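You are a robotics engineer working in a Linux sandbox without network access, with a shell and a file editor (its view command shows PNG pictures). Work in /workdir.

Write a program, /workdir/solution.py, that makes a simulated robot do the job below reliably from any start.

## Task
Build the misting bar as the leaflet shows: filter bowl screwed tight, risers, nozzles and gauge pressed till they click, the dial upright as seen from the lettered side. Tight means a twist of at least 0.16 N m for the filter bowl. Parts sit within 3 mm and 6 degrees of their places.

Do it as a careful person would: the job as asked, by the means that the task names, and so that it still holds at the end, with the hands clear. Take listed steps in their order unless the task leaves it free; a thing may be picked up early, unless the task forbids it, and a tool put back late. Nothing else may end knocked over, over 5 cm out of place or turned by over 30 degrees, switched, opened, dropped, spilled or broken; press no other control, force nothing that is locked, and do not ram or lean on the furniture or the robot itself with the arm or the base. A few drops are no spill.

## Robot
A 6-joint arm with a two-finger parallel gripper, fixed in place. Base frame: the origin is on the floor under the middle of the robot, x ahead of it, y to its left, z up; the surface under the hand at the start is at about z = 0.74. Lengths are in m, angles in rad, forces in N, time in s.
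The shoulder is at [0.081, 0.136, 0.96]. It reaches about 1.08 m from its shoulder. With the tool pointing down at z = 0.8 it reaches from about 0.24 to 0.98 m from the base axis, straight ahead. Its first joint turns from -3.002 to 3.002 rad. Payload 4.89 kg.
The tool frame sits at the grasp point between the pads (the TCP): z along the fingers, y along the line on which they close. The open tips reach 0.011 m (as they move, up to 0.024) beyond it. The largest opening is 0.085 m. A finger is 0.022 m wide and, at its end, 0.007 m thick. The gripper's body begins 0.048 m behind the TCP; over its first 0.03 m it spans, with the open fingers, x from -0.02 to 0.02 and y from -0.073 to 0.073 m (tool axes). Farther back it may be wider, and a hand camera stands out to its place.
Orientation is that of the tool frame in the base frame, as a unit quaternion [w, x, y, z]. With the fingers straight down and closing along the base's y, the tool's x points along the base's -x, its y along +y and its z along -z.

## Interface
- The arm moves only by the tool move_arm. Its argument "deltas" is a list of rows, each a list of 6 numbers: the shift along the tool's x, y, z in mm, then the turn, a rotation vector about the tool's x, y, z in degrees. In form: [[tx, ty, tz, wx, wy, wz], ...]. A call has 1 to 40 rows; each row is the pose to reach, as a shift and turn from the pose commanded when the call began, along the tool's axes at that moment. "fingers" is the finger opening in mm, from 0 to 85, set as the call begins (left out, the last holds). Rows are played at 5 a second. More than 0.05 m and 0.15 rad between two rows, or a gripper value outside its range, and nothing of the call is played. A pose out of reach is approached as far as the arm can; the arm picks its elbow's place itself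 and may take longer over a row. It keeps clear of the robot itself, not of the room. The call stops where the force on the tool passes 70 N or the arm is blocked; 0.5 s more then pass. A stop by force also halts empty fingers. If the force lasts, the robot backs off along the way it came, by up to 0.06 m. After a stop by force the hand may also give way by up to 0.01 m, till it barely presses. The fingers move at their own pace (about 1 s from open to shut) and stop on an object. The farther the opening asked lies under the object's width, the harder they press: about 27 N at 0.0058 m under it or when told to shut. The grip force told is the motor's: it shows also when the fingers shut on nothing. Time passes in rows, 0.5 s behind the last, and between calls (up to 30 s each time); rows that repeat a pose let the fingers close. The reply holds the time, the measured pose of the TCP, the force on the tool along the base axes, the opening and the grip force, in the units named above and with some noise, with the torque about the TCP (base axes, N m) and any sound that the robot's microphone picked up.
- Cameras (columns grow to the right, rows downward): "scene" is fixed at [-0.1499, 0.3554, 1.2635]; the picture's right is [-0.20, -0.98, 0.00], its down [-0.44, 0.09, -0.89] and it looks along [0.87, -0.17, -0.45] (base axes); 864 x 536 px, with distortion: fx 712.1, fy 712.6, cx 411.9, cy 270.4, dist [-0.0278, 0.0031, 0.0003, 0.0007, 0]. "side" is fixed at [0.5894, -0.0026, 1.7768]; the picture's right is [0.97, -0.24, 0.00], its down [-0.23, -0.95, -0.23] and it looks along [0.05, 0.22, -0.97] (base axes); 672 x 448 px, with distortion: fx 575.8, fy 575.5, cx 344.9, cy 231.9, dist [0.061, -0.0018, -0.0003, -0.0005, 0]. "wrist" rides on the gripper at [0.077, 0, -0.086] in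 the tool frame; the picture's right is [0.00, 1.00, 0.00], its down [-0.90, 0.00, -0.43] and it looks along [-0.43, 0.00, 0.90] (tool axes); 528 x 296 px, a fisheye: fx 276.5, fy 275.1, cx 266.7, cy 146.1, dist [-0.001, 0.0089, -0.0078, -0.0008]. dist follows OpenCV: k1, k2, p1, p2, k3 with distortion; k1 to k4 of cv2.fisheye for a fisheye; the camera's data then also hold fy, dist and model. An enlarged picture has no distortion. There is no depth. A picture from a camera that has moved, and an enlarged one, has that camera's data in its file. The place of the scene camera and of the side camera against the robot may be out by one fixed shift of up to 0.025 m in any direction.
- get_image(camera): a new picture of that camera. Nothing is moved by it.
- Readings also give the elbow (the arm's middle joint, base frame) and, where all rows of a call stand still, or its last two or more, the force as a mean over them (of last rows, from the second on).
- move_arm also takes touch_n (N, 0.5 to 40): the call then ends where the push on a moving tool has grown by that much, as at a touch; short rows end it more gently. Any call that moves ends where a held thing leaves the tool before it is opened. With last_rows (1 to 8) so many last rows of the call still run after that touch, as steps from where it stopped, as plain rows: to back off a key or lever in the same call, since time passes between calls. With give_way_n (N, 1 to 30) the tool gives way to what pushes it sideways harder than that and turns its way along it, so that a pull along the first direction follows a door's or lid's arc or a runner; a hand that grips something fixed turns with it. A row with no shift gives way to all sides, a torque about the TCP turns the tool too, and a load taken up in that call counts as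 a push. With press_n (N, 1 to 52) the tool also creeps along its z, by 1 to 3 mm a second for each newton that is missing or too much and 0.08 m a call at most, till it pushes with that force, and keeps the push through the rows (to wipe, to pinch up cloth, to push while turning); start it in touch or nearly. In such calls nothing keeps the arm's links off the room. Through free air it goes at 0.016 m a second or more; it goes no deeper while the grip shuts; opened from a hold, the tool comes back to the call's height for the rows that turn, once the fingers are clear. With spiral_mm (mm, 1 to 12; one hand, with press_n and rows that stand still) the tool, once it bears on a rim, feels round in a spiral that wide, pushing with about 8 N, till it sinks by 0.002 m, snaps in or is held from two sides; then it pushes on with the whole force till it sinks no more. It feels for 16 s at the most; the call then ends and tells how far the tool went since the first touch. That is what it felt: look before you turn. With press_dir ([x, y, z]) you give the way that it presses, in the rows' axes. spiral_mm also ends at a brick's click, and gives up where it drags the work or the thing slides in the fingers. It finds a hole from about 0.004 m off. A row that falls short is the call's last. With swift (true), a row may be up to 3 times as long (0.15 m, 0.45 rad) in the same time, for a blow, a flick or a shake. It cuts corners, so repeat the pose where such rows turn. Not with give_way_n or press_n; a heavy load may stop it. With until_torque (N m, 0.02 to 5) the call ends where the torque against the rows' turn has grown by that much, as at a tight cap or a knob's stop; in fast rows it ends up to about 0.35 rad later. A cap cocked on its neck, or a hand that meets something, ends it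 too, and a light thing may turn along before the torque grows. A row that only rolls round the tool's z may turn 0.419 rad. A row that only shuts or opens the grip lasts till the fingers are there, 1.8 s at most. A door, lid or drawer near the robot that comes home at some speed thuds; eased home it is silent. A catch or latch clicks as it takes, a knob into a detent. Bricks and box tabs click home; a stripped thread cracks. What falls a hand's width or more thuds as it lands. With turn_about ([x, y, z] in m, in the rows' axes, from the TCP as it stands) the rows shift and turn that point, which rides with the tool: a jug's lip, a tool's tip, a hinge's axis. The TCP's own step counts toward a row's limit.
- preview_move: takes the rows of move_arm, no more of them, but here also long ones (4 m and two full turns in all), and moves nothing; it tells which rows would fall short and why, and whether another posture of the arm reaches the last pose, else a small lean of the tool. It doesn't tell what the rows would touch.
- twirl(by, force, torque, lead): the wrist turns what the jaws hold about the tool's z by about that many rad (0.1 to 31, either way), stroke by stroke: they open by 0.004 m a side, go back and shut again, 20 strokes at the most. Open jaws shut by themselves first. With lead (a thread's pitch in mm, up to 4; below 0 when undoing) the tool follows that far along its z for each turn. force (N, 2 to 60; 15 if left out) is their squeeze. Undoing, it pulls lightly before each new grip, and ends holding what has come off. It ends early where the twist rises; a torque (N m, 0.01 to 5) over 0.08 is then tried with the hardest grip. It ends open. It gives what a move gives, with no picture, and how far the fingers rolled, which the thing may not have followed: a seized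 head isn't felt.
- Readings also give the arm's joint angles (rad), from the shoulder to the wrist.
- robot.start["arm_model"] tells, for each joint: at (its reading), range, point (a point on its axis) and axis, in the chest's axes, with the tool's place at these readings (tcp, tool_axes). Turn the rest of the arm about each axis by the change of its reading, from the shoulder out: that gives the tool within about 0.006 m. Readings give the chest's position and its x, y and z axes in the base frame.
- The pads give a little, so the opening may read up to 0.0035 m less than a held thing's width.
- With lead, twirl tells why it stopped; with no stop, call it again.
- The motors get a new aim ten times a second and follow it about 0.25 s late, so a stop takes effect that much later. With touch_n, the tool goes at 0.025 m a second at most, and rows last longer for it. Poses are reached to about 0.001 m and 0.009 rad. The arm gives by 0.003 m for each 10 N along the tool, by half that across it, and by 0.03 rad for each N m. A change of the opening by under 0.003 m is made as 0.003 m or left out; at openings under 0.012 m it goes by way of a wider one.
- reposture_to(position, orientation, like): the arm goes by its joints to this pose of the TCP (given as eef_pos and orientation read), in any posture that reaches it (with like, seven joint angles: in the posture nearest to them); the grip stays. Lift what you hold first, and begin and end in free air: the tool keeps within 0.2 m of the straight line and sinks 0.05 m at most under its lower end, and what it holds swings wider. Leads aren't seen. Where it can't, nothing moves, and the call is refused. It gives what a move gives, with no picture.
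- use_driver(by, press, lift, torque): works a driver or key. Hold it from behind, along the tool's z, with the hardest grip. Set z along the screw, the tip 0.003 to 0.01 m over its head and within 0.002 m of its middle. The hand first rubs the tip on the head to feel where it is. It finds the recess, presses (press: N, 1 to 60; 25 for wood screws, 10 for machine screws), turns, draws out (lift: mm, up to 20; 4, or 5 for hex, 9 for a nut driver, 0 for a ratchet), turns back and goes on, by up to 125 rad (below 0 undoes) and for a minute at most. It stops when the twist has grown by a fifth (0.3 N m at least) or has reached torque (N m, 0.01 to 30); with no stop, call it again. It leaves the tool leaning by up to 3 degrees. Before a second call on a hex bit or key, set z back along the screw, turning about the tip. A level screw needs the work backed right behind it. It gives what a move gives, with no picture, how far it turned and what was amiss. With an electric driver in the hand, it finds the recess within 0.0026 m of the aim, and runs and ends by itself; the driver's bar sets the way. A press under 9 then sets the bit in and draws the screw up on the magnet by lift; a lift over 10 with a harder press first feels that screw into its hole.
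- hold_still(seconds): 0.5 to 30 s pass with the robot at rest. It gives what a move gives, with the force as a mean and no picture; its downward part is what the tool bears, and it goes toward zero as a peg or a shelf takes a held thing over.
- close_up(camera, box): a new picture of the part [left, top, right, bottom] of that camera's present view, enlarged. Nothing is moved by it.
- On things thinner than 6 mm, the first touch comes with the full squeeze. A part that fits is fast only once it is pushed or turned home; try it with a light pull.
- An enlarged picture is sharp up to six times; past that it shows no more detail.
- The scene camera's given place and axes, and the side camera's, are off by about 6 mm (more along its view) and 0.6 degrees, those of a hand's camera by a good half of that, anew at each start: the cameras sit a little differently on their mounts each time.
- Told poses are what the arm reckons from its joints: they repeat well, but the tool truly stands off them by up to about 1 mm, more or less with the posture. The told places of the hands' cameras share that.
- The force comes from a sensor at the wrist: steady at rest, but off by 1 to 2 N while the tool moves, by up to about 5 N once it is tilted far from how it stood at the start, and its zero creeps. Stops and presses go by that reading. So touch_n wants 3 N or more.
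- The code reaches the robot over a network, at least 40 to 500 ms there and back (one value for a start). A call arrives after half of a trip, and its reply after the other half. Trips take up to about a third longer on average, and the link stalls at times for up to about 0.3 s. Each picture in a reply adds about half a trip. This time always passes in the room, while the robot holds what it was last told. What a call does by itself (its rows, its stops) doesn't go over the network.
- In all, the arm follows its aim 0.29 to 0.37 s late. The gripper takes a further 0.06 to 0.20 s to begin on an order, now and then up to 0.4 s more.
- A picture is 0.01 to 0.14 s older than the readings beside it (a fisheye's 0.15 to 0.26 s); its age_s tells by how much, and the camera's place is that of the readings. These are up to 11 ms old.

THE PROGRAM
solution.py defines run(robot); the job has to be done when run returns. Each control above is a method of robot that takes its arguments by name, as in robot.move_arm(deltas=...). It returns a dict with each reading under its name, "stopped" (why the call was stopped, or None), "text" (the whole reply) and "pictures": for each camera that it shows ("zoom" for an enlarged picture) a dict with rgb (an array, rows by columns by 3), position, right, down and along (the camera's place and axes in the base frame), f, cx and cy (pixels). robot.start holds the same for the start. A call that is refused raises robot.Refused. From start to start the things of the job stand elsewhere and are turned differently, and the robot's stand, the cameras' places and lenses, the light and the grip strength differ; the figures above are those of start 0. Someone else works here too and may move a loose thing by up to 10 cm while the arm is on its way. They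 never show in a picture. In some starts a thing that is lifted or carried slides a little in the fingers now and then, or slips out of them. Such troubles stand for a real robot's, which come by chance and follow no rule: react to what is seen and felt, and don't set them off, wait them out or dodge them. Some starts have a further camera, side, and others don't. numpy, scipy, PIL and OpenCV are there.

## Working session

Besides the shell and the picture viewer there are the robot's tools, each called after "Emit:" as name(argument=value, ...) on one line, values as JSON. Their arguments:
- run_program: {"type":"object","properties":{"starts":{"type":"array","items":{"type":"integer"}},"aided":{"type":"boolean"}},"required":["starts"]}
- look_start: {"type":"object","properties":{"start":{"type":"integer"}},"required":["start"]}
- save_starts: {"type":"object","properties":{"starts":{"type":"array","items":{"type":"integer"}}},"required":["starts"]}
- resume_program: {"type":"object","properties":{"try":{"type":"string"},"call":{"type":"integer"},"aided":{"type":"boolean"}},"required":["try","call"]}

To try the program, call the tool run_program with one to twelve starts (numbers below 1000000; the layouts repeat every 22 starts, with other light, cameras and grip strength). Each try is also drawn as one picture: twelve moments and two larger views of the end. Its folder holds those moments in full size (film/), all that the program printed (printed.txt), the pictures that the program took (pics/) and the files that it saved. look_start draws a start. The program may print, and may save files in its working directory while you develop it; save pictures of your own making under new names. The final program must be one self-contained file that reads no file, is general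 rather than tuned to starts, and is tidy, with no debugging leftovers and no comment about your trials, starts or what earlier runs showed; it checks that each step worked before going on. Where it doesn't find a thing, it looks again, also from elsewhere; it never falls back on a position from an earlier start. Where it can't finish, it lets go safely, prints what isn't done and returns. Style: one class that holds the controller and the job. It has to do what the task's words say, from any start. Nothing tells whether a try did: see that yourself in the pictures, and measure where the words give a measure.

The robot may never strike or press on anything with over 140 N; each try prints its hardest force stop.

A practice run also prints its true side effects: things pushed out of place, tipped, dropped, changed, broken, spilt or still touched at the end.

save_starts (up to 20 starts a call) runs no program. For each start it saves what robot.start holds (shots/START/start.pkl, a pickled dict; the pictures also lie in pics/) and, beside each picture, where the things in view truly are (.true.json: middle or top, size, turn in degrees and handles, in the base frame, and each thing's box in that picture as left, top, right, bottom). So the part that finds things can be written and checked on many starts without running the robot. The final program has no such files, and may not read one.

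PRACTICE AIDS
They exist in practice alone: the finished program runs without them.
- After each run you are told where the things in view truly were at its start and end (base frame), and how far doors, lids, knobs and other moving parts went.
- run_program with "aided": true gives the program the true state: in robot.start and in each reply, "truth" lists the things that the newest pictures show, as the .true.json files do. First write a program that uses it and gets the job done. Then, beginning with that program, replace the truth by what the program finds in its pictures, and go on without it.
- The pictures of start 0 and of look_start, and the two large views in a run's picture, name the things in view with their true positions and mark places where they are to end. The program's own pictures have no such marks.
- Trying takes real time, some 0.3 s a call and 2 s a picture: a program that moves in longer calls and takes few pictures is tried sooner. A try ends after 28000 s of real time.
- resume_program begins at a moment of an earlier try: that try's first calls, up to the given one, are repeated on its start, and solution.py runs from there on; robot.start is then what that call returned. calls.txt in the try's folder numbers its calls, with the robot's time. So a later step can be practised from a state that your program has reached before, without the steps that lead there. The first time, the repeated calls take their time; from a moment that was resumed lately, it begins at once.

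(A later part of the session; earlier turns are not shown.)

Emit:
run_program(starts=[4034,4035,4036,4037,4038,4039,4040,4041,4042,4043,4044,4045])

```text
start 4034: the program ran to its end; ended at 690 s after 353 calls; force stops 0; side effects: none; picture: runs/068_start4034/film.png
truly, at the start (base frame, m): nozzle strainer middle [0.486, -0.657, 0.752], turned -19.0 degrees; nozzle strainer middle [0.5, -0.345, 0.752], turned 29.0 degrees; nozzle strainer middle [0.573, -0.655, 0.752], turned -120.0 degrees; nozzle strainer middle [0.687, -0.606, 0.752], turned -129.0 degrees; filter cartridge middle [0.618, -0.577, 0.763], turned 37.0 degrees; blue riser middle [0.45, -0.158, 0.799], turned -90.0 degrees; blue mist nozzle middle [0.695, -0.145, 0.751], turned -139.0 degrees; red riser middle [0.45, -0.054, 0.784], turned -90.0 degrees; red mist nozzle middle [0.551, 0.0, 0.751], turned -98.0 degrees; green riser middle [0.45, -0.106, 0.807], turned -90.0 degrees; green mist nozzle middle [0.569, -0.057, 0.751], turned -140.0 degrees; yellow riser middle [0.45, -0.21, 0.792], turned -90.0 degrees; yellow mist nozzle middle [0.36, -0.313, 0.751], turned 50.0 degrees; pressure gauge middle [0.372, -0.168, 0.761], turned -96.0 degrees; filter bowl middle [0.403, -0.564, 0.762], turned -154.0 degrees; misting manifold middle [0.58, -0.332, 0.77], turned -90.0 degrees
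truly, at the end (base frame, m): nozzle strainer middle [0.58, -0.289, 0.889], turned 8.0 degrees; nozzle strainer middle [0.579, -0.234, 0.844], turned 43.0 degrees; nozzle strainer middle [0.579, -0.344, 0.859], turned -106.0 degrees; nozzle strainer middle [0.58, -0.179, 0.874], turned -113.0 degrees; filter cartridge middle [0.58, -0.466, 0.809], turned 38.0 degrees; blue riser middle [0.58, -0.179, 0.828], turned -91.0 degrees; blue mist nozzle middle [0.58, -0.179, 0.881], turned 23.0 degrees; red riser middle [0.58, -0.234, 0.813], turned -105.0 degrees; red mist nozzle middle [0.58, -0.234, 0.851], turned 171.0 degrees; green riser middle [0.58, -0.289, 0.835], turned -110.0 degrees; green mist nozzle middle [0.579, -0.288, 0.897], turned 120.0 degrees; yellow riser middle [0.58, -0.344, 0.82], turned -90.0 degrees; yellow mist nozzle middle [0.58, -0.344, 0.866], turned 167.0 degrees; pressure gauge middle [0.58, -0.402, 0.799], turned -90.0 degrees; filter bowl middle [0.58, -0.466, 0.809], turned 145.0 degrees; misting manifold middle [0.58, -0.331, 0.77], turned -90.0 degrees
The misting bar is built.

start 4035: the program ran to its end; ended at 796 s after 391 calls; force stops 0; side effects: none; picture: runs/068_start4035/film.png
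truly, at the start (base frame, m): nozzle strainer middle [0.312, 0.779, 0.752], turned 94.0 degrees; nozzle strainer middle [0.162, 0.459, 0.752], turned 63.0 degrees; nozzle strainer middle [0.059, 0.6, 0.752], turned -115.0 degrees; nozzle strainer middle [0.525, 0.596, 0.752], turned 6.0 degrees; filter cartridge middle [0.415, 0.592, 0.763], turned 153.0 degrees; blue riser middle [0.158, 0.55, 0.799], turned 0.0 degrees; blue mist nozzle middle [0.112, 0.765, 0.751], turned 142.0 degrees; red riser middle [0.054, 0.55, 0.784], turned 0.0 degrees; red mist nozzle middle [-0.082, 0.699, 0.751], turned 134.0 degrees; green riser middle [0.106, 0.55, 0.807], turned 0.0 degrees; green mist nozzle middle [0.029, 0.701, 0.751], turned -91.0 degrees; yellow riser middle [0.21, 0.55, 0.792], turned 0.0 degrees; yellow mist nozzle middle [0.158, 0.599, 0.751], turned 84.0 degrees; pressure gauge middle [0.464, 0.775, 0.761], turned 173.0 degrees; filter bowl middle [0.57, 0.776, 0.762], turned -138.0 degrees; pumice jug middle [-0.091, 0.556, 0.803], turned -90.0 degrees
truly, at the end (base frame, m): nozzle strainer middle [0.343, 0.68, 0.859], turned 94.0 degrees; nozzle strainer middle [0.179, 0.68, 0.874], turned 78.0 degrees; nozzle strainer middle [0.289, 0.681, 0.889], turned -131.0 degrees; nozzle strainer middle [0.234, 0.681, 0.844], turned 34.0 degrees; filter cartridge middle [0.465, 0.68, 0.809], turned 152.0 degrees; blue riser middle [0.179, 0.68, 0.828], turned 0.0 degrees; blue mist nozzle middle [0.179, 0.68, 0.881], turned -67.0 degrees; red riser middle [0.234, 0.68, 0.813], turned -15.0 degrees; red mist nozzle middle [0.234, 0.68, 0.851], turned -101.0 degrees; green riser middle [0.289, 0.68, 0.835], turned -15.0 degrees; green mist nozzle middle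 [0.289, 0.68, 0.896], turned -152.0 degrees; yellow riser middle [0.344, 0.68, 0.82], turned -1.0 degrees; yellow mist nozzle middle [0.344, 0.681, 0.867], turned -108.0 degrees; pressure gauge middle [0.402, 0.68, 0.799], turned 0.0 degrees; filter bowl middle [0.466, 0.68, 0.809], turned -114.0 degrees; misting manifold middle [0.331, 0.68, 0.77], turned 0.0 degrees
The misting bar is built.

start 4036: the program ran to its end; ended at 814 s after 412 calls; force stops 0; side effects: none; picture: runs/068_start4036/film.png
truly, at the start (base frame, m): nozzle strainer middle [0.281, 0.851, 0.752], turned -120.0 degrees; nozzle strainer middle [0.795, 0.741, 0.752], turned 85.0 degrees; nozzle strainer middle [0.639, 0.523, 0.752], turned -83.0 degrees; nozzle strainer middle [0.429, 0.632, 0.752], turned 22.0 degrees; filter cartridge middle [0.703, 0.796, 0.763], turned 90.0 degrees; blue riser middle [0.308, 0.6, 0.799], turned 0.0 degrees; blue mist nozzle middle [0.144, 0.572, 0.751], turned -114.0 degrees; red riser middle [0.204, 0.6, 0.784], turned 0.0 degrees; red mist nozzle middle [0.075, 0.757, 0.751], turned 19.0 degrees; green riser middle [0.256, 0.6, 0.807], turned 0.0 degrees; green mist nozzle middle [0.405, 0.538, 0.751], turned -16.0 degrees; yellow riser middle [0.36, 0.6, 0.792], turned 0.0 degrees; yellow mist nozzle middle [0.33, 0.859, 0.751], turned -92.0 degrees; pressure gauge middle [0.522, 0.851, 0.761], turned 8.0 degrees; filter bowl middle [0.388, 0.838, 0.762], turned -81.0 degrees; pumice jug middle [0.059, 0.606, 0.803], turned -90.0 degrees
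truly, at the end (base frame, m): nozzle strainer middle [0.329, 0.73, 0.874], turned -120.0 degrees; nozzle strainer middle [0.439, 0.729, 0.889], turned 100.0 degrees; nozzle strainer middle [0.494, 0.729, 0.859], turned -63.0 degrees; nozzle strainer middle [0.384, 0.73, 0.844], turned 21.0 degrees; filter cartridge middle [0.616, 0.729, 0.809], turned 106.0 degrees; blue riser middle [0.329, 0.73, 0.828], turned 0.0 degrees; blue mist nozzle middle [0.329, 0.73, 0.881], turned -73.0 degrees; red riser middle [0.384, 0.73, 0.813], turned -15.0 degrees; red mist nozzle middle [0.384, 0.73, 0.851], turned -85.0 degrees; green riser middle [0.439, 0.73, 0.835], turned 0.0 degrees; green mist nozzle middle [0.439, 0.73, 0.896], turned -133.0 degrees; yellow riser middle [0.494, 0.73, 0.82], turned 0.0 degrees; yellow mist nozzle middle [0.494, 0.73, 0.866], turned -107.0 degrees; pressure gauge middle [0.552, 0.729, 0.799], turned -1.0 degrees; filter bowl middle [0.616, 0.729, 0.809], turned -117.0 degrees; misting manifold middle [0.481, 0.73, 0.77], turned 0.0 degrees
strainer: it slipped out of the fingers
The misting bar is built.

start 4037: the program ran to its end; ended at 715 s after 346 calls; force stops 0; side effects: none; picture: runs/068_start4037/film.png
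truly, at the start (base frame, m): nozzle strainer middle [0.366, 0.648, 0.752], turned -18.0 degrees; nozzle strainer middle [0.558, 0.549, 0.752], turned 129.0 degrees; nozzle strainer middle [0.484, 0.81, 0.752], turned -61.0 degrees; nozzle strainer middle [0.621, 0.664, 0.752], turned 97.0 degrees; filter cartridge middle [0.607, 0.613, 0.763], turned 50.0 degrees; blue riser middle [0.208, 0.6, 0.799], turned 0.0 degrees; blue mist nozzle middle [0.194, 0.824, 0.751], turned 79.0 degrees; red riser middle [0.104, 0.6, 0.784], turned 0.0 degrees; red mist nozzle middle [0.262, 0.846, 0.751], turned 6.0 degrees; green riser middle [0.156, 0.6, 0.807], turned 0.0 degrees; green mist nozzle middle [0.2, 0.543, 0.751], turned 167.0 degrees; yellow riser middle [0.26, 0.6, 0.792], turned 0.0 degrees; yellow mist nozzle middle [0.292, 0.499, 0.751], turned 136.0 degrees; pressure gauge middle [0.065, 0.517, 0.761], turned -108.0 degrees; filter bowl middle [0.557, 0.823, 0.762], turned -178.0 degrees; pumice jug middle [-0.041, 0.606, 0.803], turned -90.0 degrees
truly, at the end (base frame, m): nozzle strainer middle [0.284, 0.73, 0.844], turned -2.0 degrees; nozzle strainer middle [0.338, 0.73, 0.889], turned 140.0 degrees; nozzle strainer middle [0.229, 0.73, 0.874], turned -40.0 degrees; nozzle strainer middle [0.394, 0.729, 0.859], turned 112.0 degrees; filter cartridge middle [0.515, 0.729, 0.809], turned 64.0 degrees; blue riser middle [0.229, 0.73, 0.828], turned 0.0 degrees; blue mist nozzle middle [0.228, 0.731, 0.882], turned -54.0 degrees; red riser middle [0.284, 0.73, 0.813], turned -15.0 degrees; red mist nozzle middle [0.284, 0.73, 0.851], turned -69.0 degrees; green riser middle [0.339, 0.73, 0.835], turned -15.0 degrees; green mist nozzle middle [0.339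, 0.73, 0.896], turned -143.0 degrees; yellow riser middle [0.394, 0.73, 0.82], turned 1.0 degrees; yellow mist nozzle middle [0.394, 0.729, 0.866], turned -105.0 degrees; pressure gauge middle [0.452, 0.729, 0.799], turned 0.0 degrees; filter bowl middle [0.516, 0.729, 0.809], turned -41.0 degrees; misting manifold middle [0.381, 0.73, 0.77], turned 0.0 degrees
The misting bar is built.

start 4038: the program ran to its end; ended at 757 s after 369 calls; force stops 0; side effects: none; picture: runs/068_start4038/film.png
truly, at the start (base frame, m): nozzle strainer middle [0.257, 0.817, 0.752], turned 30.0 degrees; nozzle strainer middle [0.538, 0.65, 0.752], turned -15.0 degrees; nozzle strainer middle [0.371, 0.823, 0.752], turned 86.0 degrees; nozzle strainer middle [0.565, 0.545, 0.752], turned 69.0 degrees; filter cartridge middle [0.643, 0.582, 0.763], turned -106.0 degrees; blue riser middle [0.258, 0.6, 0.799], turned 0.0 degrees; blue mist nozzle middle [0.178, 0.682, 0.751], turned 0.0 degrees; red riser middle [0.154, 0.6, 0.784], turned 0.0 degrees; red mist nozzle middle [0.217, 0.865, 0.751], turned -77.0 degrees; green riser middle [0.206, 0.6, 0.807], turned 0.0 degrees; green mist nozzle middle [0.375, 0.642, 0.751], turned 96.0 degrees; yellow riser middle [0.31, 0.6, 0.792], turned 0.0 degrees; yellow mist nozzle middle [0.306, 0.84, 0.751], turned 145.0 degrees; pressure gauge middle [0.277, 0.521, 0.761], turned -160.0 degrees; filter bowl middle [0.704, 0.701, 0.762], turned 44.0 degrees; misting manifold middle [0.432, 0.73, 0.77], turned 0.0 degrees
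truly, at the end (base frame, m): nozzle strainer middle [0.278, 0.73, 0.874], turned 33.0 degrees; nozzle strainer middle [0.444, 0.73, 0.859], turned 0.0 degrees; nozzle strainer middle [0.389, 0.73, 0.889], turned 86.0 degrees; nozzle strainer middle [0.334, 0.73, 0.844], turned 99.0 degrees; filter cartridge middle [0.566, 0.73, 0.809], turned -90.0 degrees; blue riser middle [0.279, 0.73, 0.828], turned 0.0 degrees; blue mist nozzle middle [0.279, 0.73, 0.881], turned -147.0 degrees; red riser middle [0.334, 0.73, 0.813], turned -15.0 degrees; red mist nozzle middle [0.334, 0.73, 0.851], turned -107.0 degrees; green riser middle [0.389, 0.73, 0.835], turned -15.0 degrees; green mist nozzle middle [0.389, 0.73, 0.896], turned -170.0 degrees; yellow riser middle [0.444, 0.73, 0.82], turned -1.0 degrees; yellow mist nozzle middle [0.444, 0.73, 0.866], turned -111.0 degrees; pressure gauge middle [0.502, 0.73, 0.799], turned 0.0 degrees; filter bowl middle [0.566, 0.73, 0.809], turned -92.0 degrees; misting manifold middle [0.432, 0.73, 0.77], turned 0.0 degrees
The misting bar is built.

start 4039: the program ran to its end; ended at 970 s after 391 calls; force stops 0; side effects: none; picture: runs/068_start4039/film.png
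truly, at the start (base frame, m): nozzle strainer middle [0.251, -0.381, 0.752], turned -137.0 degrees; nozzle strainer middle [0.457, -0.572, 0.752], turned -69.0 degrees; nozzle strainer middle [0.104, -0.523, 0.752], turned -12.0 degrees; nozzle strainer middle [0.155, -0.926, 0.752], turned -153.0 degrees; filter cartridge middle [0.037, -0.623, 0.763], turned -129.0 degrees; blue riser middle [0.277, -0.501, 0.799], turned -135.0 degrees; blue mist nozzle middle [0.485, -0.507, 0.751], turned 9.0 degrees; red riser middle [0.351, -0.427, 0.784], turned -135.0 degrees; red mist nozzle middle [0.523, -0.578, 0.751], turned -54.0 degrees; green riser middle [0.314, -0.464, 0.807], turned -135.0 degrees; green mist nozzle middle [0.345, -0.806, 0.751], turned 65.0 degrees; yellow riser middle [0.241, -0.537, 0.792], turned -135.0 degrees; yellow mist nozzle middle [0.61, -0.715, 0.751], turned -58.0 degrees; pressure gauge middle [0.375, -0.755, 0.761], turned 55.0 degrees; filter bowl middle [0.071, -0.895, 0.762], turned 96.0 degrees; pumice jug middle [0.458, -0.329, 0.803], turned 135.0 degrees
truly, at the end (base frame, m): nozzle strainer middle [0.277, -0.685, 0.889], turned -136.0 degrees; nozzle strainer middle [0.354, -0.607, 0.874], turned -83.0 degrees; nozzle strainer middle [0.316, -0.646, 0.844], turned 3.0 degrees; nozzle strainer middle [0.238, -0.724, 0.859], turned -153.0 degrees; filter cartridge middle [0.152, -0.809, 0.809], turned -83.0 degrees; blue riser middle [0.354, -0.607, 0.828], turned -134.0 degrees; blue mist nozzle middle [0.354, -0.607, 0.882], turned 121.0 degrees; red riser middle [0.316, -0.646, 0.813], turned -150.0 degrees; red mist nozzle middle [0.315, -0.646, 0.851], turned 106.0 degrees; green riser middle [0.277, -0.685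, 0.835], turned -135.0 degrees; green mist nozzle middle [0.277, -0.685, 0.896], turned -159.0 degrees; yellow riser middle [0.238, -0.724, 0.82], turned -135.0 degrees; yellow mist nozzle middle [0.238, -0.724, 0.866], turned 107.0 degrees; pressure gauge middle [0.197, -0.765, 0.799], turned -135.0 degrees; filter bowl middle [0.151, -0.81, 0.809], turned 95.0 degrees; misting manifold middle [0.247, -0.715, 0.77], turned -135.0 degrees
cartridge: it slipped out of the fingers
The misting bar is built.

start 4040: the program ran to its end; ended at 861 s after 423 calls; force stops 0; side effects: none; picture: runs/068_start4040/film.png
truly, at the start (base frame, m): nozzle strainer middle [0.256, 0.55, 0.752], turned -134.0 degrees; nozzle strainer middle [0.378, 0.861, 0.752], turned -8.0 degrees; nozzle strainer middle [0.55, 0.695, 0.752], turned 165.0 degrees; nozzle strainer middle [0.59, 0.554, 0.752], turned 157.0 degrees; filter cartridge middle [0.389, 0.58, 0.763], turned 117.0 degrees; blue riser middle [0.258, 0.65, 0.799], turned 0.0 degrees; blue mist nozzle middle [0.256, 0.607, 0.751], turned -65.0 degrees; red riser middle [0.154, 0.65, 0.784], turned 0.0 degrees; red mist nozzle middle [0.314, 0.878, 0.751], turned -19.0 degrees; green riser middle [0.206, 0.65, 0.807], turned 0.0 degrees; green mist nozzle middle [0.18, 0.757, 0.751], turned 11.0 degrees; yellow riser middle [0.31, 0.65, 0.792], turned 0.0 degrees; yellow mist nozzle middle [0.154, 0.847, 0.751], turned 14.0 degrees; pressure gauge middle [0.705, 0.573, 0.761], turned -140.0 degrees; filter bowl middle [0.699, 0.66, 0.762], turned 15.0 degrees; pot riser middle [-0.126, 0.635, 0.75], turned 0.0 degrees
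truly, at the end (base frame, m): nozzle strainer middle [0.389, 0.78, 0.889], turned -134.0 degrees; nozzle strainer middle [0.279, 0.78, 0.874], turned -9.0 degrees; nozzle strainer middle [0.334, 0.78, 0.844], turned -179.0 degrees; nozzle strainer middle [0.444, 0.78, 0.859], turned -113.0 degrees; filter cartridge middle [0.565, 0.78, 0.809], turned 132.0 degrees; blue riser middle [0.279, 0.78, 0.828], turned 0.0 degrees; blue mist nozzle middle [0.279, 0.78, 0.881], turned -103.0 degrees; red riser middle [0.334, 0.78, 0.813], turned -15.0 degrees; red mist nozzle middle [0.334, 0.78, 0.851], turned -91.0 degrees; green riser middle [0.389, 0.78, 0.835], turned -15.0 degrees; green mist nozzle middle [0.389, 0.78, 0.896], turned -172.0 degrees; yellow riser middle [0.444, 0.78, 0.82], turned 0.0 degrees; yellow mist nozzle middle [0.444, 0.78, 0.866], turned -108.0 degrees; pressure gauge middle [0.502, 0.78, 0.799], turned 0.0 degrees; filter bowl middle [0.566, 0.78, 0.809], turned -112.0 degrees; misting manifold middle [0.431, 0.78, 0.77], turned 0.0 degrees
The misting bar is built.

start 4041: the program ran to its end; ended at 812 s after 402 calls; force stops 0; side effects: none; picture: runs/068_start4041/film.png
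truly, at the start (base frame, m): nozzle strainer middle [0.684, 0.551, 0.752], turned -1.0 degrees; nozzle strainer middle [0.452, 0.752, 0.752], turned -84.0 degrees; nozzle strainer middle [0.512, 0.263, 0.752], turned -124.0 degrees; nozzle strainer middle [0.745, 0.353, 0.752], turned 15.0 degrees; filter cartridge middle [0.596, 0.66, 0.763], turned 133.0 degrees; blue riser middle [0.359, 0.56, 0.799], turned -45.0 degrees; blue mist nozzle middle [0.559, 0.432, 0.751], turned -34.0 degrees; red riser middle [0.286, 0.634, 0.784], turned -45.0 degrees; red mist nozzle middle [0.373, 0.703, 0.751], turned -51.0 degrees; green riser middle [0.322, 0.597, 0.807], turned -45.0 degrees; green mist nozzle middle [0.313, 0.709, 0.751], turned 61.0 degrees; yellow riser middle [0.396, 0.523, 0.792], turned -45.0 degrees; yellow mist nozzle middle [0.291, 0.53, 0.751], turned 140.0 degrees; pressure gauge middle [0.704, 0.237, 0.761], turned -159.0 degrees; filter bowl middle [0.853, 0.382, 0.762], turned -171.0 degrees; misting manifold middle [0.574, 0.529, 0.77], turned -45.0 degrees
truly, at the end (base frame, m): nozzle strainer middle [0.505, 0.599, 0.844], turned 14.0 degrees; nozzle strainer middle [0.544, 0.56, 0.889], turned -99.0 degrees; nozzle strainer middle [0.583, 0.521, 0.859], turned -109.0 degrees; nozzle strainer middle [0.466, 0.637, 0.874], turned 45.0 degrees; filter cartridge middle [0.669, 0.435, 0.809], turned 120.0 degrees; blue riser middle [0.466, 0.637, 0.828], turned -44.0 degrees; blue mist nozzle middle [0.466, 0.637, 0.881], turned -86.0 degrees; red riser middle [0.505, 0.598, 0.813], turned -60.0 degrees; red mist nozzle middle [0.505, 0.598, 0.851], turned -91.0 degrees; green riser middle [0.544, 0.559, 0.835], turned -60.0 degrees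; green mist nozzle middle [0.544, 0.559, 0.896], turned -165.0 degrees; yellow riser middle [0.583, 0.52, 0.82], turned -59.0 degrees; yellow mist nozzle middle [0.583, 0.52, 0.866], turned -95.0 degrees; pressure gauge middle [0.624, 0.479, 0.799], turned -45.0 degrees; filter bowl middle [0.669, 0.434, 0.809], turned 14.0 degrees; misting manifold middle [0.574, 0.529, 0.77], turned -45.0 degrees
bowl: it is not where it was
The misting bar is built.

start 4042: the program ran to its end; ended at 1176 s after 546 calls; force stops 0; side effects: none; picture: runs/068_start4042/film.png
truly, at the start (base frame, m): nozzle strainer middle [0.253, 0.6, 0.752], turned 44.0 degrees; nozzle strainer middle [0.619, 0.7, 0.752], turned -111.0 degrees; nozzle strainer middle [0.39, 0.493, 0.752], turned 78.0 degrees; nozzle strainer middle [0.514, 0.477, 0.752], turned -97.0 degrees; filter cartridge middle [0.603, 0.771, 0.763], turned -135.0 degrees; blue riser middle [0.208, 0.55, 0.799], turned 0.0 degrees; blue mist nozzle middle [0.438, 0.588, 0.751], turned 145.0 degrees; red riser middle [0.104, 0.55, 0.784], turned 0.0 degrees; red mist nozzle middle [0.028, 0.744, 0.751], turned 162.0 degrees; green riser middle [0.156, 0.55, 0.807], turned 0.0 degrees; green mist nozzle middle [0.155, 0.622, 0.751], turned -144.0 degrees; yellow riser middle [0.26, 0.55, 0.792], turned 0.0 degrees; yellow mist nozzle middle [0.248, 0.507, 0.751], turned -57.0 degrees; pressure gauge middle [0.036, 0.661, 0.761], turned 38.0 degrees; filter bowl middle [0.631, 0.616, 0.762], turned 69.0 degrees; pumice jug middle [-0.041, 0.556, 0.803], turned -90.0 degrees
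truly, at the end (base frame, m): nozzle strainer middle [0.229, 0.68, 0.874], turned 44.0 degrees; nozzle strainer middle [0.395, 0.681, 0.859], turned -98.0 degrees; nozzle strainer middle [0.339, 0.68, 0.889], turned 158.0 degrees; nozzle strainer middle [0.285, 0.681, 0.844], turned -64.0 degrees; filter cartridge middle [0.517, 0.681, 0.809], turned -135.0 degrees; blue riser middle [0.229, 0.68, 0.828], turned 0.0 degrees; blue mist nozzle middle [0.23, 0.68, 0.881], turned 164.0 degrees; red riser middle [0.284, 0.68, 0.813], turned -15.0 degrees; red mist nozzle middle [0.284, 0.68, 0.851], turned -8.0 degrees; green riser middle [0.339, 0.68, 0.835], turned -15.0 degrees; green mist nozzle middle [0.339, 0.68, 0.896], turned -84.0 degrees; yellow riser middle [0.394, 0.68, 0.82], turned -2.0 degrees; yellow mist nozzle middle [0.394, 0.68, 0.866], turned -95.0 degrees; pressure gauge middle [0.452, 0.68, 0.799], turned 0.0 degrees; filter bowl middle [0.516, 0.68, 0.809], turned -98.0 degrees; misting manifold middle [0.382, 0.68, 0.77], turned 0.0 degrees
red nozzle: it slipped out of the fingers
red nozzle: it slipped out of the fingers
blue nozzle: it slipped out of the fingers
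The misting bar is built.

start 4043: the program ran to its end; ended at 769 s after 409 calls; force stops 0; side effects: none; picture: runs/068_start4043/film.png
truly, at the start (base frame, m): nozzle strainer middle [0.214, 0.54, 0.752], turned -124.0 degrees; nozzle strainer middle [0.264, 0.862, 0.752], turned 113.0 degrees; nozzle strainer middle [0.655, 0.657, 0.752], turned -5.0 degrees; nozzle strainer middle [0.692, 0.614, 0.752], turned -153.0 degrees; filter cartridge middle [0.651, 0.777, 0.763], turned -47.0 degrees; blue riser middle [0.258, 0.65, 0.799], turned 0.0 degrees; blue mist nozzle middle [0.131, 0.854, 0.751], turned 88.0 degrees; red riser middle [0.154, 0.65, 0.784], turned 0.0 degrees; red mist nozzle middle [0.103, 0.729, 0.751], turned 55.0 degrees; green riser middle [0.206, 0.65, 0.807], turned 0.0 degrees; green mist nozzle middle [0.087, 0.591, 0.751], turned 16.0 degrees; yellow riser middle [0.31, 0.65, 0.792], turned 0.0 degrees; yellow mist nozzle middle [0.347, 0.882, 0.751], turned -170.0 degrees; pressure gauge middle [0.486, 0.621, 0.761], turned -8.0 degrees; filter bowl middle [0.467, 0.876, 0.762], turned -15.0 degrees; pumice jug middle [0.009, 0.656, 0.803], turned -90.0 degrees
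truly, at the end (base frame, m): nozzle strainer middle [0.39, 0.78, 0.889], turned -122.0 degrees; nozzle strainer middle [0.279, 0.78, 0.874], turned 112.0 degrees; nozzle strainer middle [0.335, 0.78, 0.844], turned 10.0 degrees; nozzle strainer middle [0.444, 0.78, 0.859], turned -124.0 degrees; filter cartridge middle [0.566, 0.78, 0.809], turned -46.0 degrees; blue riser middle [0.279, 0.78, 0.828], turned 0.0 degrees; blue mist nozzle middle [0.279, 0.78, 0.881], turned -103.0 degrees; red riser middle [0.334, 0.78, 0.813], turned -15.0 degrees; red mist nozzle middle [0.334, 0.78, 0.851], turned -110.0 degrees; green riser middle [0.389, 0.78, 0.835], turned -15.0 degrees; green mist nozzle middle [0.389, 0.78, 0.896], turned -118.0 degrees; yellow riser middle [0.444, 0.78, 0.82], turned 0.0 degrees; yellow mist nozzle middle [0.444, 0.78, 0.866], turned -80.0 degrees; pressure gauge middle [0.502, 0.78, 0.799], turned -1.0 degrees; filter bowl middle [0.566, 0.78, 0.809], turned -119.0 degrees; misting manifold middle [0.432, 0.78, 0.77], turned 0.0 degrees
The misting bar is built.

start 4044: the program ran to its end; ended at 782 s after 389 calls; force stops 0; side effects: none; picture: runs/068_start4044/film.png
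truly, at the start (base frame, m): nozzle strainer middle [0.309, 0.885, 0.752], turned 171.0 degrees; nozzle strainer middle [0.354, 0.71, 0.752], turned -168.0 degrees; nozzle strainer middle [0.591, 0.639, 0.752], turned -13.0 degrees; nozzle strainer middle [0.232, 0.571, 0.752], turned 48.0 degrees; filter cartridge middle [0.62, 0.714, 0.763], turned 102.0 degrees; blue riser middle [0.208, 0.65, 0.799], turned 0.0 degrees; blue mist nozzle middle [0.098, 0.8, 0.751], turned 174.0 degrees; red riser middle [0.104, 0.65, 0.784], turned 0.0 degrees; red mist nozzle middle [0.307, 0.551, 0.751], turned -100.0 degrees; green riser middle [0.156, 0.65, 0.807], turned 0.0 degrees; green mist nozzle middle [0.0, 0.942, 0.751], turned 70.0 degrees; yellow riser middle [0.26, 0.65, 0.792], turned 0.0 degrees; yellow mist nozzle middle [0.161, 0.726, 0.751], turned -82.0 degrees; pressure gauge middle [0.019, 0.791, 0.761], turned -4.0 degrees; filter bowl middle [0.655, 0.8, 0.762], turned -14.0 degrees; misting manifold middle [0.382, 0.78, 0.77], turned 0.0 degrees
truly, at the end (base frame, m): nozzle strainer middle [0.393, 0.779, 0.859], turned 156.0 degrees; nozzle strainer middle [0.283, 0.78, 0.844], turned -167.0 degrees; nozzle strainer middle [0.338, 0.78, 0.889], turned 2.0 degrees; nozzle strainer middle [0.228, 0.78, 0.874], turned 64.0 degrees; filter cartridge middle [0.515, 0.779, 0.809], turned 117.0 degrees; blue riser middle [0.229, 0.78, 0.828], turned 0.0 degrees; blue mist nozzle middle [0.229, 0.78, 0.881], turned -56.0 degrees; red riser middle [0.284, 0.78, 0.813], turned -15.0 degrees; red mist nozzle middle [0.284, 0.78, 0.851], turned -100.0 degrees; green riser middle [0.339, 0.779, 0.835], turned -15.0 degrees; green mist nozzle middle [0.339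, 0.78, 0.896], turned 174.0 degrees; yellow riser middle [0.394, 0.779, 0.82], turned 0.0 degrees; yellow mist nozzle middle [0.394, 0.779, 0.866], turned -106.0 degrees; pressure gauge middle [0.452, 0.779, 0.799], turned 0.0 degrees; filter bowl middle [0.516, 0.779, 0.809], turned -117.0 degrees; misting manifold middle [0.381, 0.779, 0.77], turned 0.0 degrees
The misting bar is built.

start 4045: the program ran to its end; ended at 790 s after 386 calls; force stops 0; side effects: none; picture: runs/068_start4045/film.png
truly, at the start (base frame, m): nozzle strainer middle [0.315, 0.803, 0.752], turned -159.0 degrees; nozzle strainer middle [0.783, 0.564, 0.752], turned 83.0 degrees; nozzle strainer middle [0.475, 0.756, 0.752], turned 12.0 degrees; nozzle strainer middle [0.519, 0.798, 0.752], turned -141.0 degrees; filter cartridge middle [0.548, 0.591, 0.763], turned -172.0 degrees; blue riser middle [0.308, 0.55, 0.799], turned 0.0 degrees; blue mist nozzle middle [0.265, 0.709, 0.751], turned -109.0 degrees; red riser middle [0.204, 0.55, 0.784], turned 0.0 degrees; red mist nozzle middle [0.15, 0.843, 0.751], turned -161.0 degrees; green riser middle [0.256, 0.55, 0.807], turned 0.0 degrees; green mist nozzle middle [0.226, 0.656, 0.751], turned -8.0 degrees; yellow riser middle [0.36, 0.55, 0.792], turned 0.0 degrees; yellow mist nozzle middle [0.232, 0.598, 0.751], turned 102.0 degrees; pressure gauge middle [0.482, 0.466, 0.761], turned -53.0 degrees; filter bowl middle [0.639, 0.776, 0.762], turned -27.0 degrees
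truly, at the end (base frame, m): nozzle strainer middle [0.44, 0.68, 0.889], turned -174.0 degrees; nozzle strainer middle [0.384, 0.681, 0.844], turned 97.0 degrees; nozzle strainer middle [0.329, 0.68, 0.874], turned 8.0 degrees; nozzle strainer middle [0.494, 0.68, 0.859], turned -158.0 degrees; filter cartridge middle [0.616, 0.681, 0.809], turned -172.0 degrees; blue riser middle [0.329, 0.68, 0.828], turned -1.0 degrees; blue mist nozzle middle [0.329, 0.68, 0.881], turned -92.0 degrees; red riser middle [0.384, 0.68, 0.813], turned -15.0 degrees; red mist nozzle middle [0.384, 0.68, 0.851], turned -65.0 degrees; green riser middle [0.439, 0.68, 0.835], turned 0.0 degrees; green mist nozzle middle [0.439, 0.68, 0.896], turned -142.0 degrees; yellow riser middle [0.494, 0.68, 0.82], turned 0.0 degrees; yellow mist nozzle middle [0.494, 0.68, 0.866], turned -95.0 degrees; pressure gauge middle [0.552, 0.68, 0.799], turned 0.0 degrees; filter bowl middle [0.616, 0.68, 0.809], turned -90.0 degrees; misting manifold middle [0.482, 0.68, 0.77], turned 0.0 degrees
strainer: it slipped out of the fingers
The misting bar is built.
```

```bash
cd /workdir && md5sum solution.py && wc -l solution.py && ls runs | tail -15
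```

```text
b5eeb509fb0beb5810844586e10e6733  solution.py
1835 solution.py
067_start4022
067_start4024
067_start4027
068_start4034
068_start4035
068_start4036
068_start4037
068_start4038
068_start4039
068_start4040
068_start4041
068_start4042
068_start4043
068_start4044
068_start4045
```

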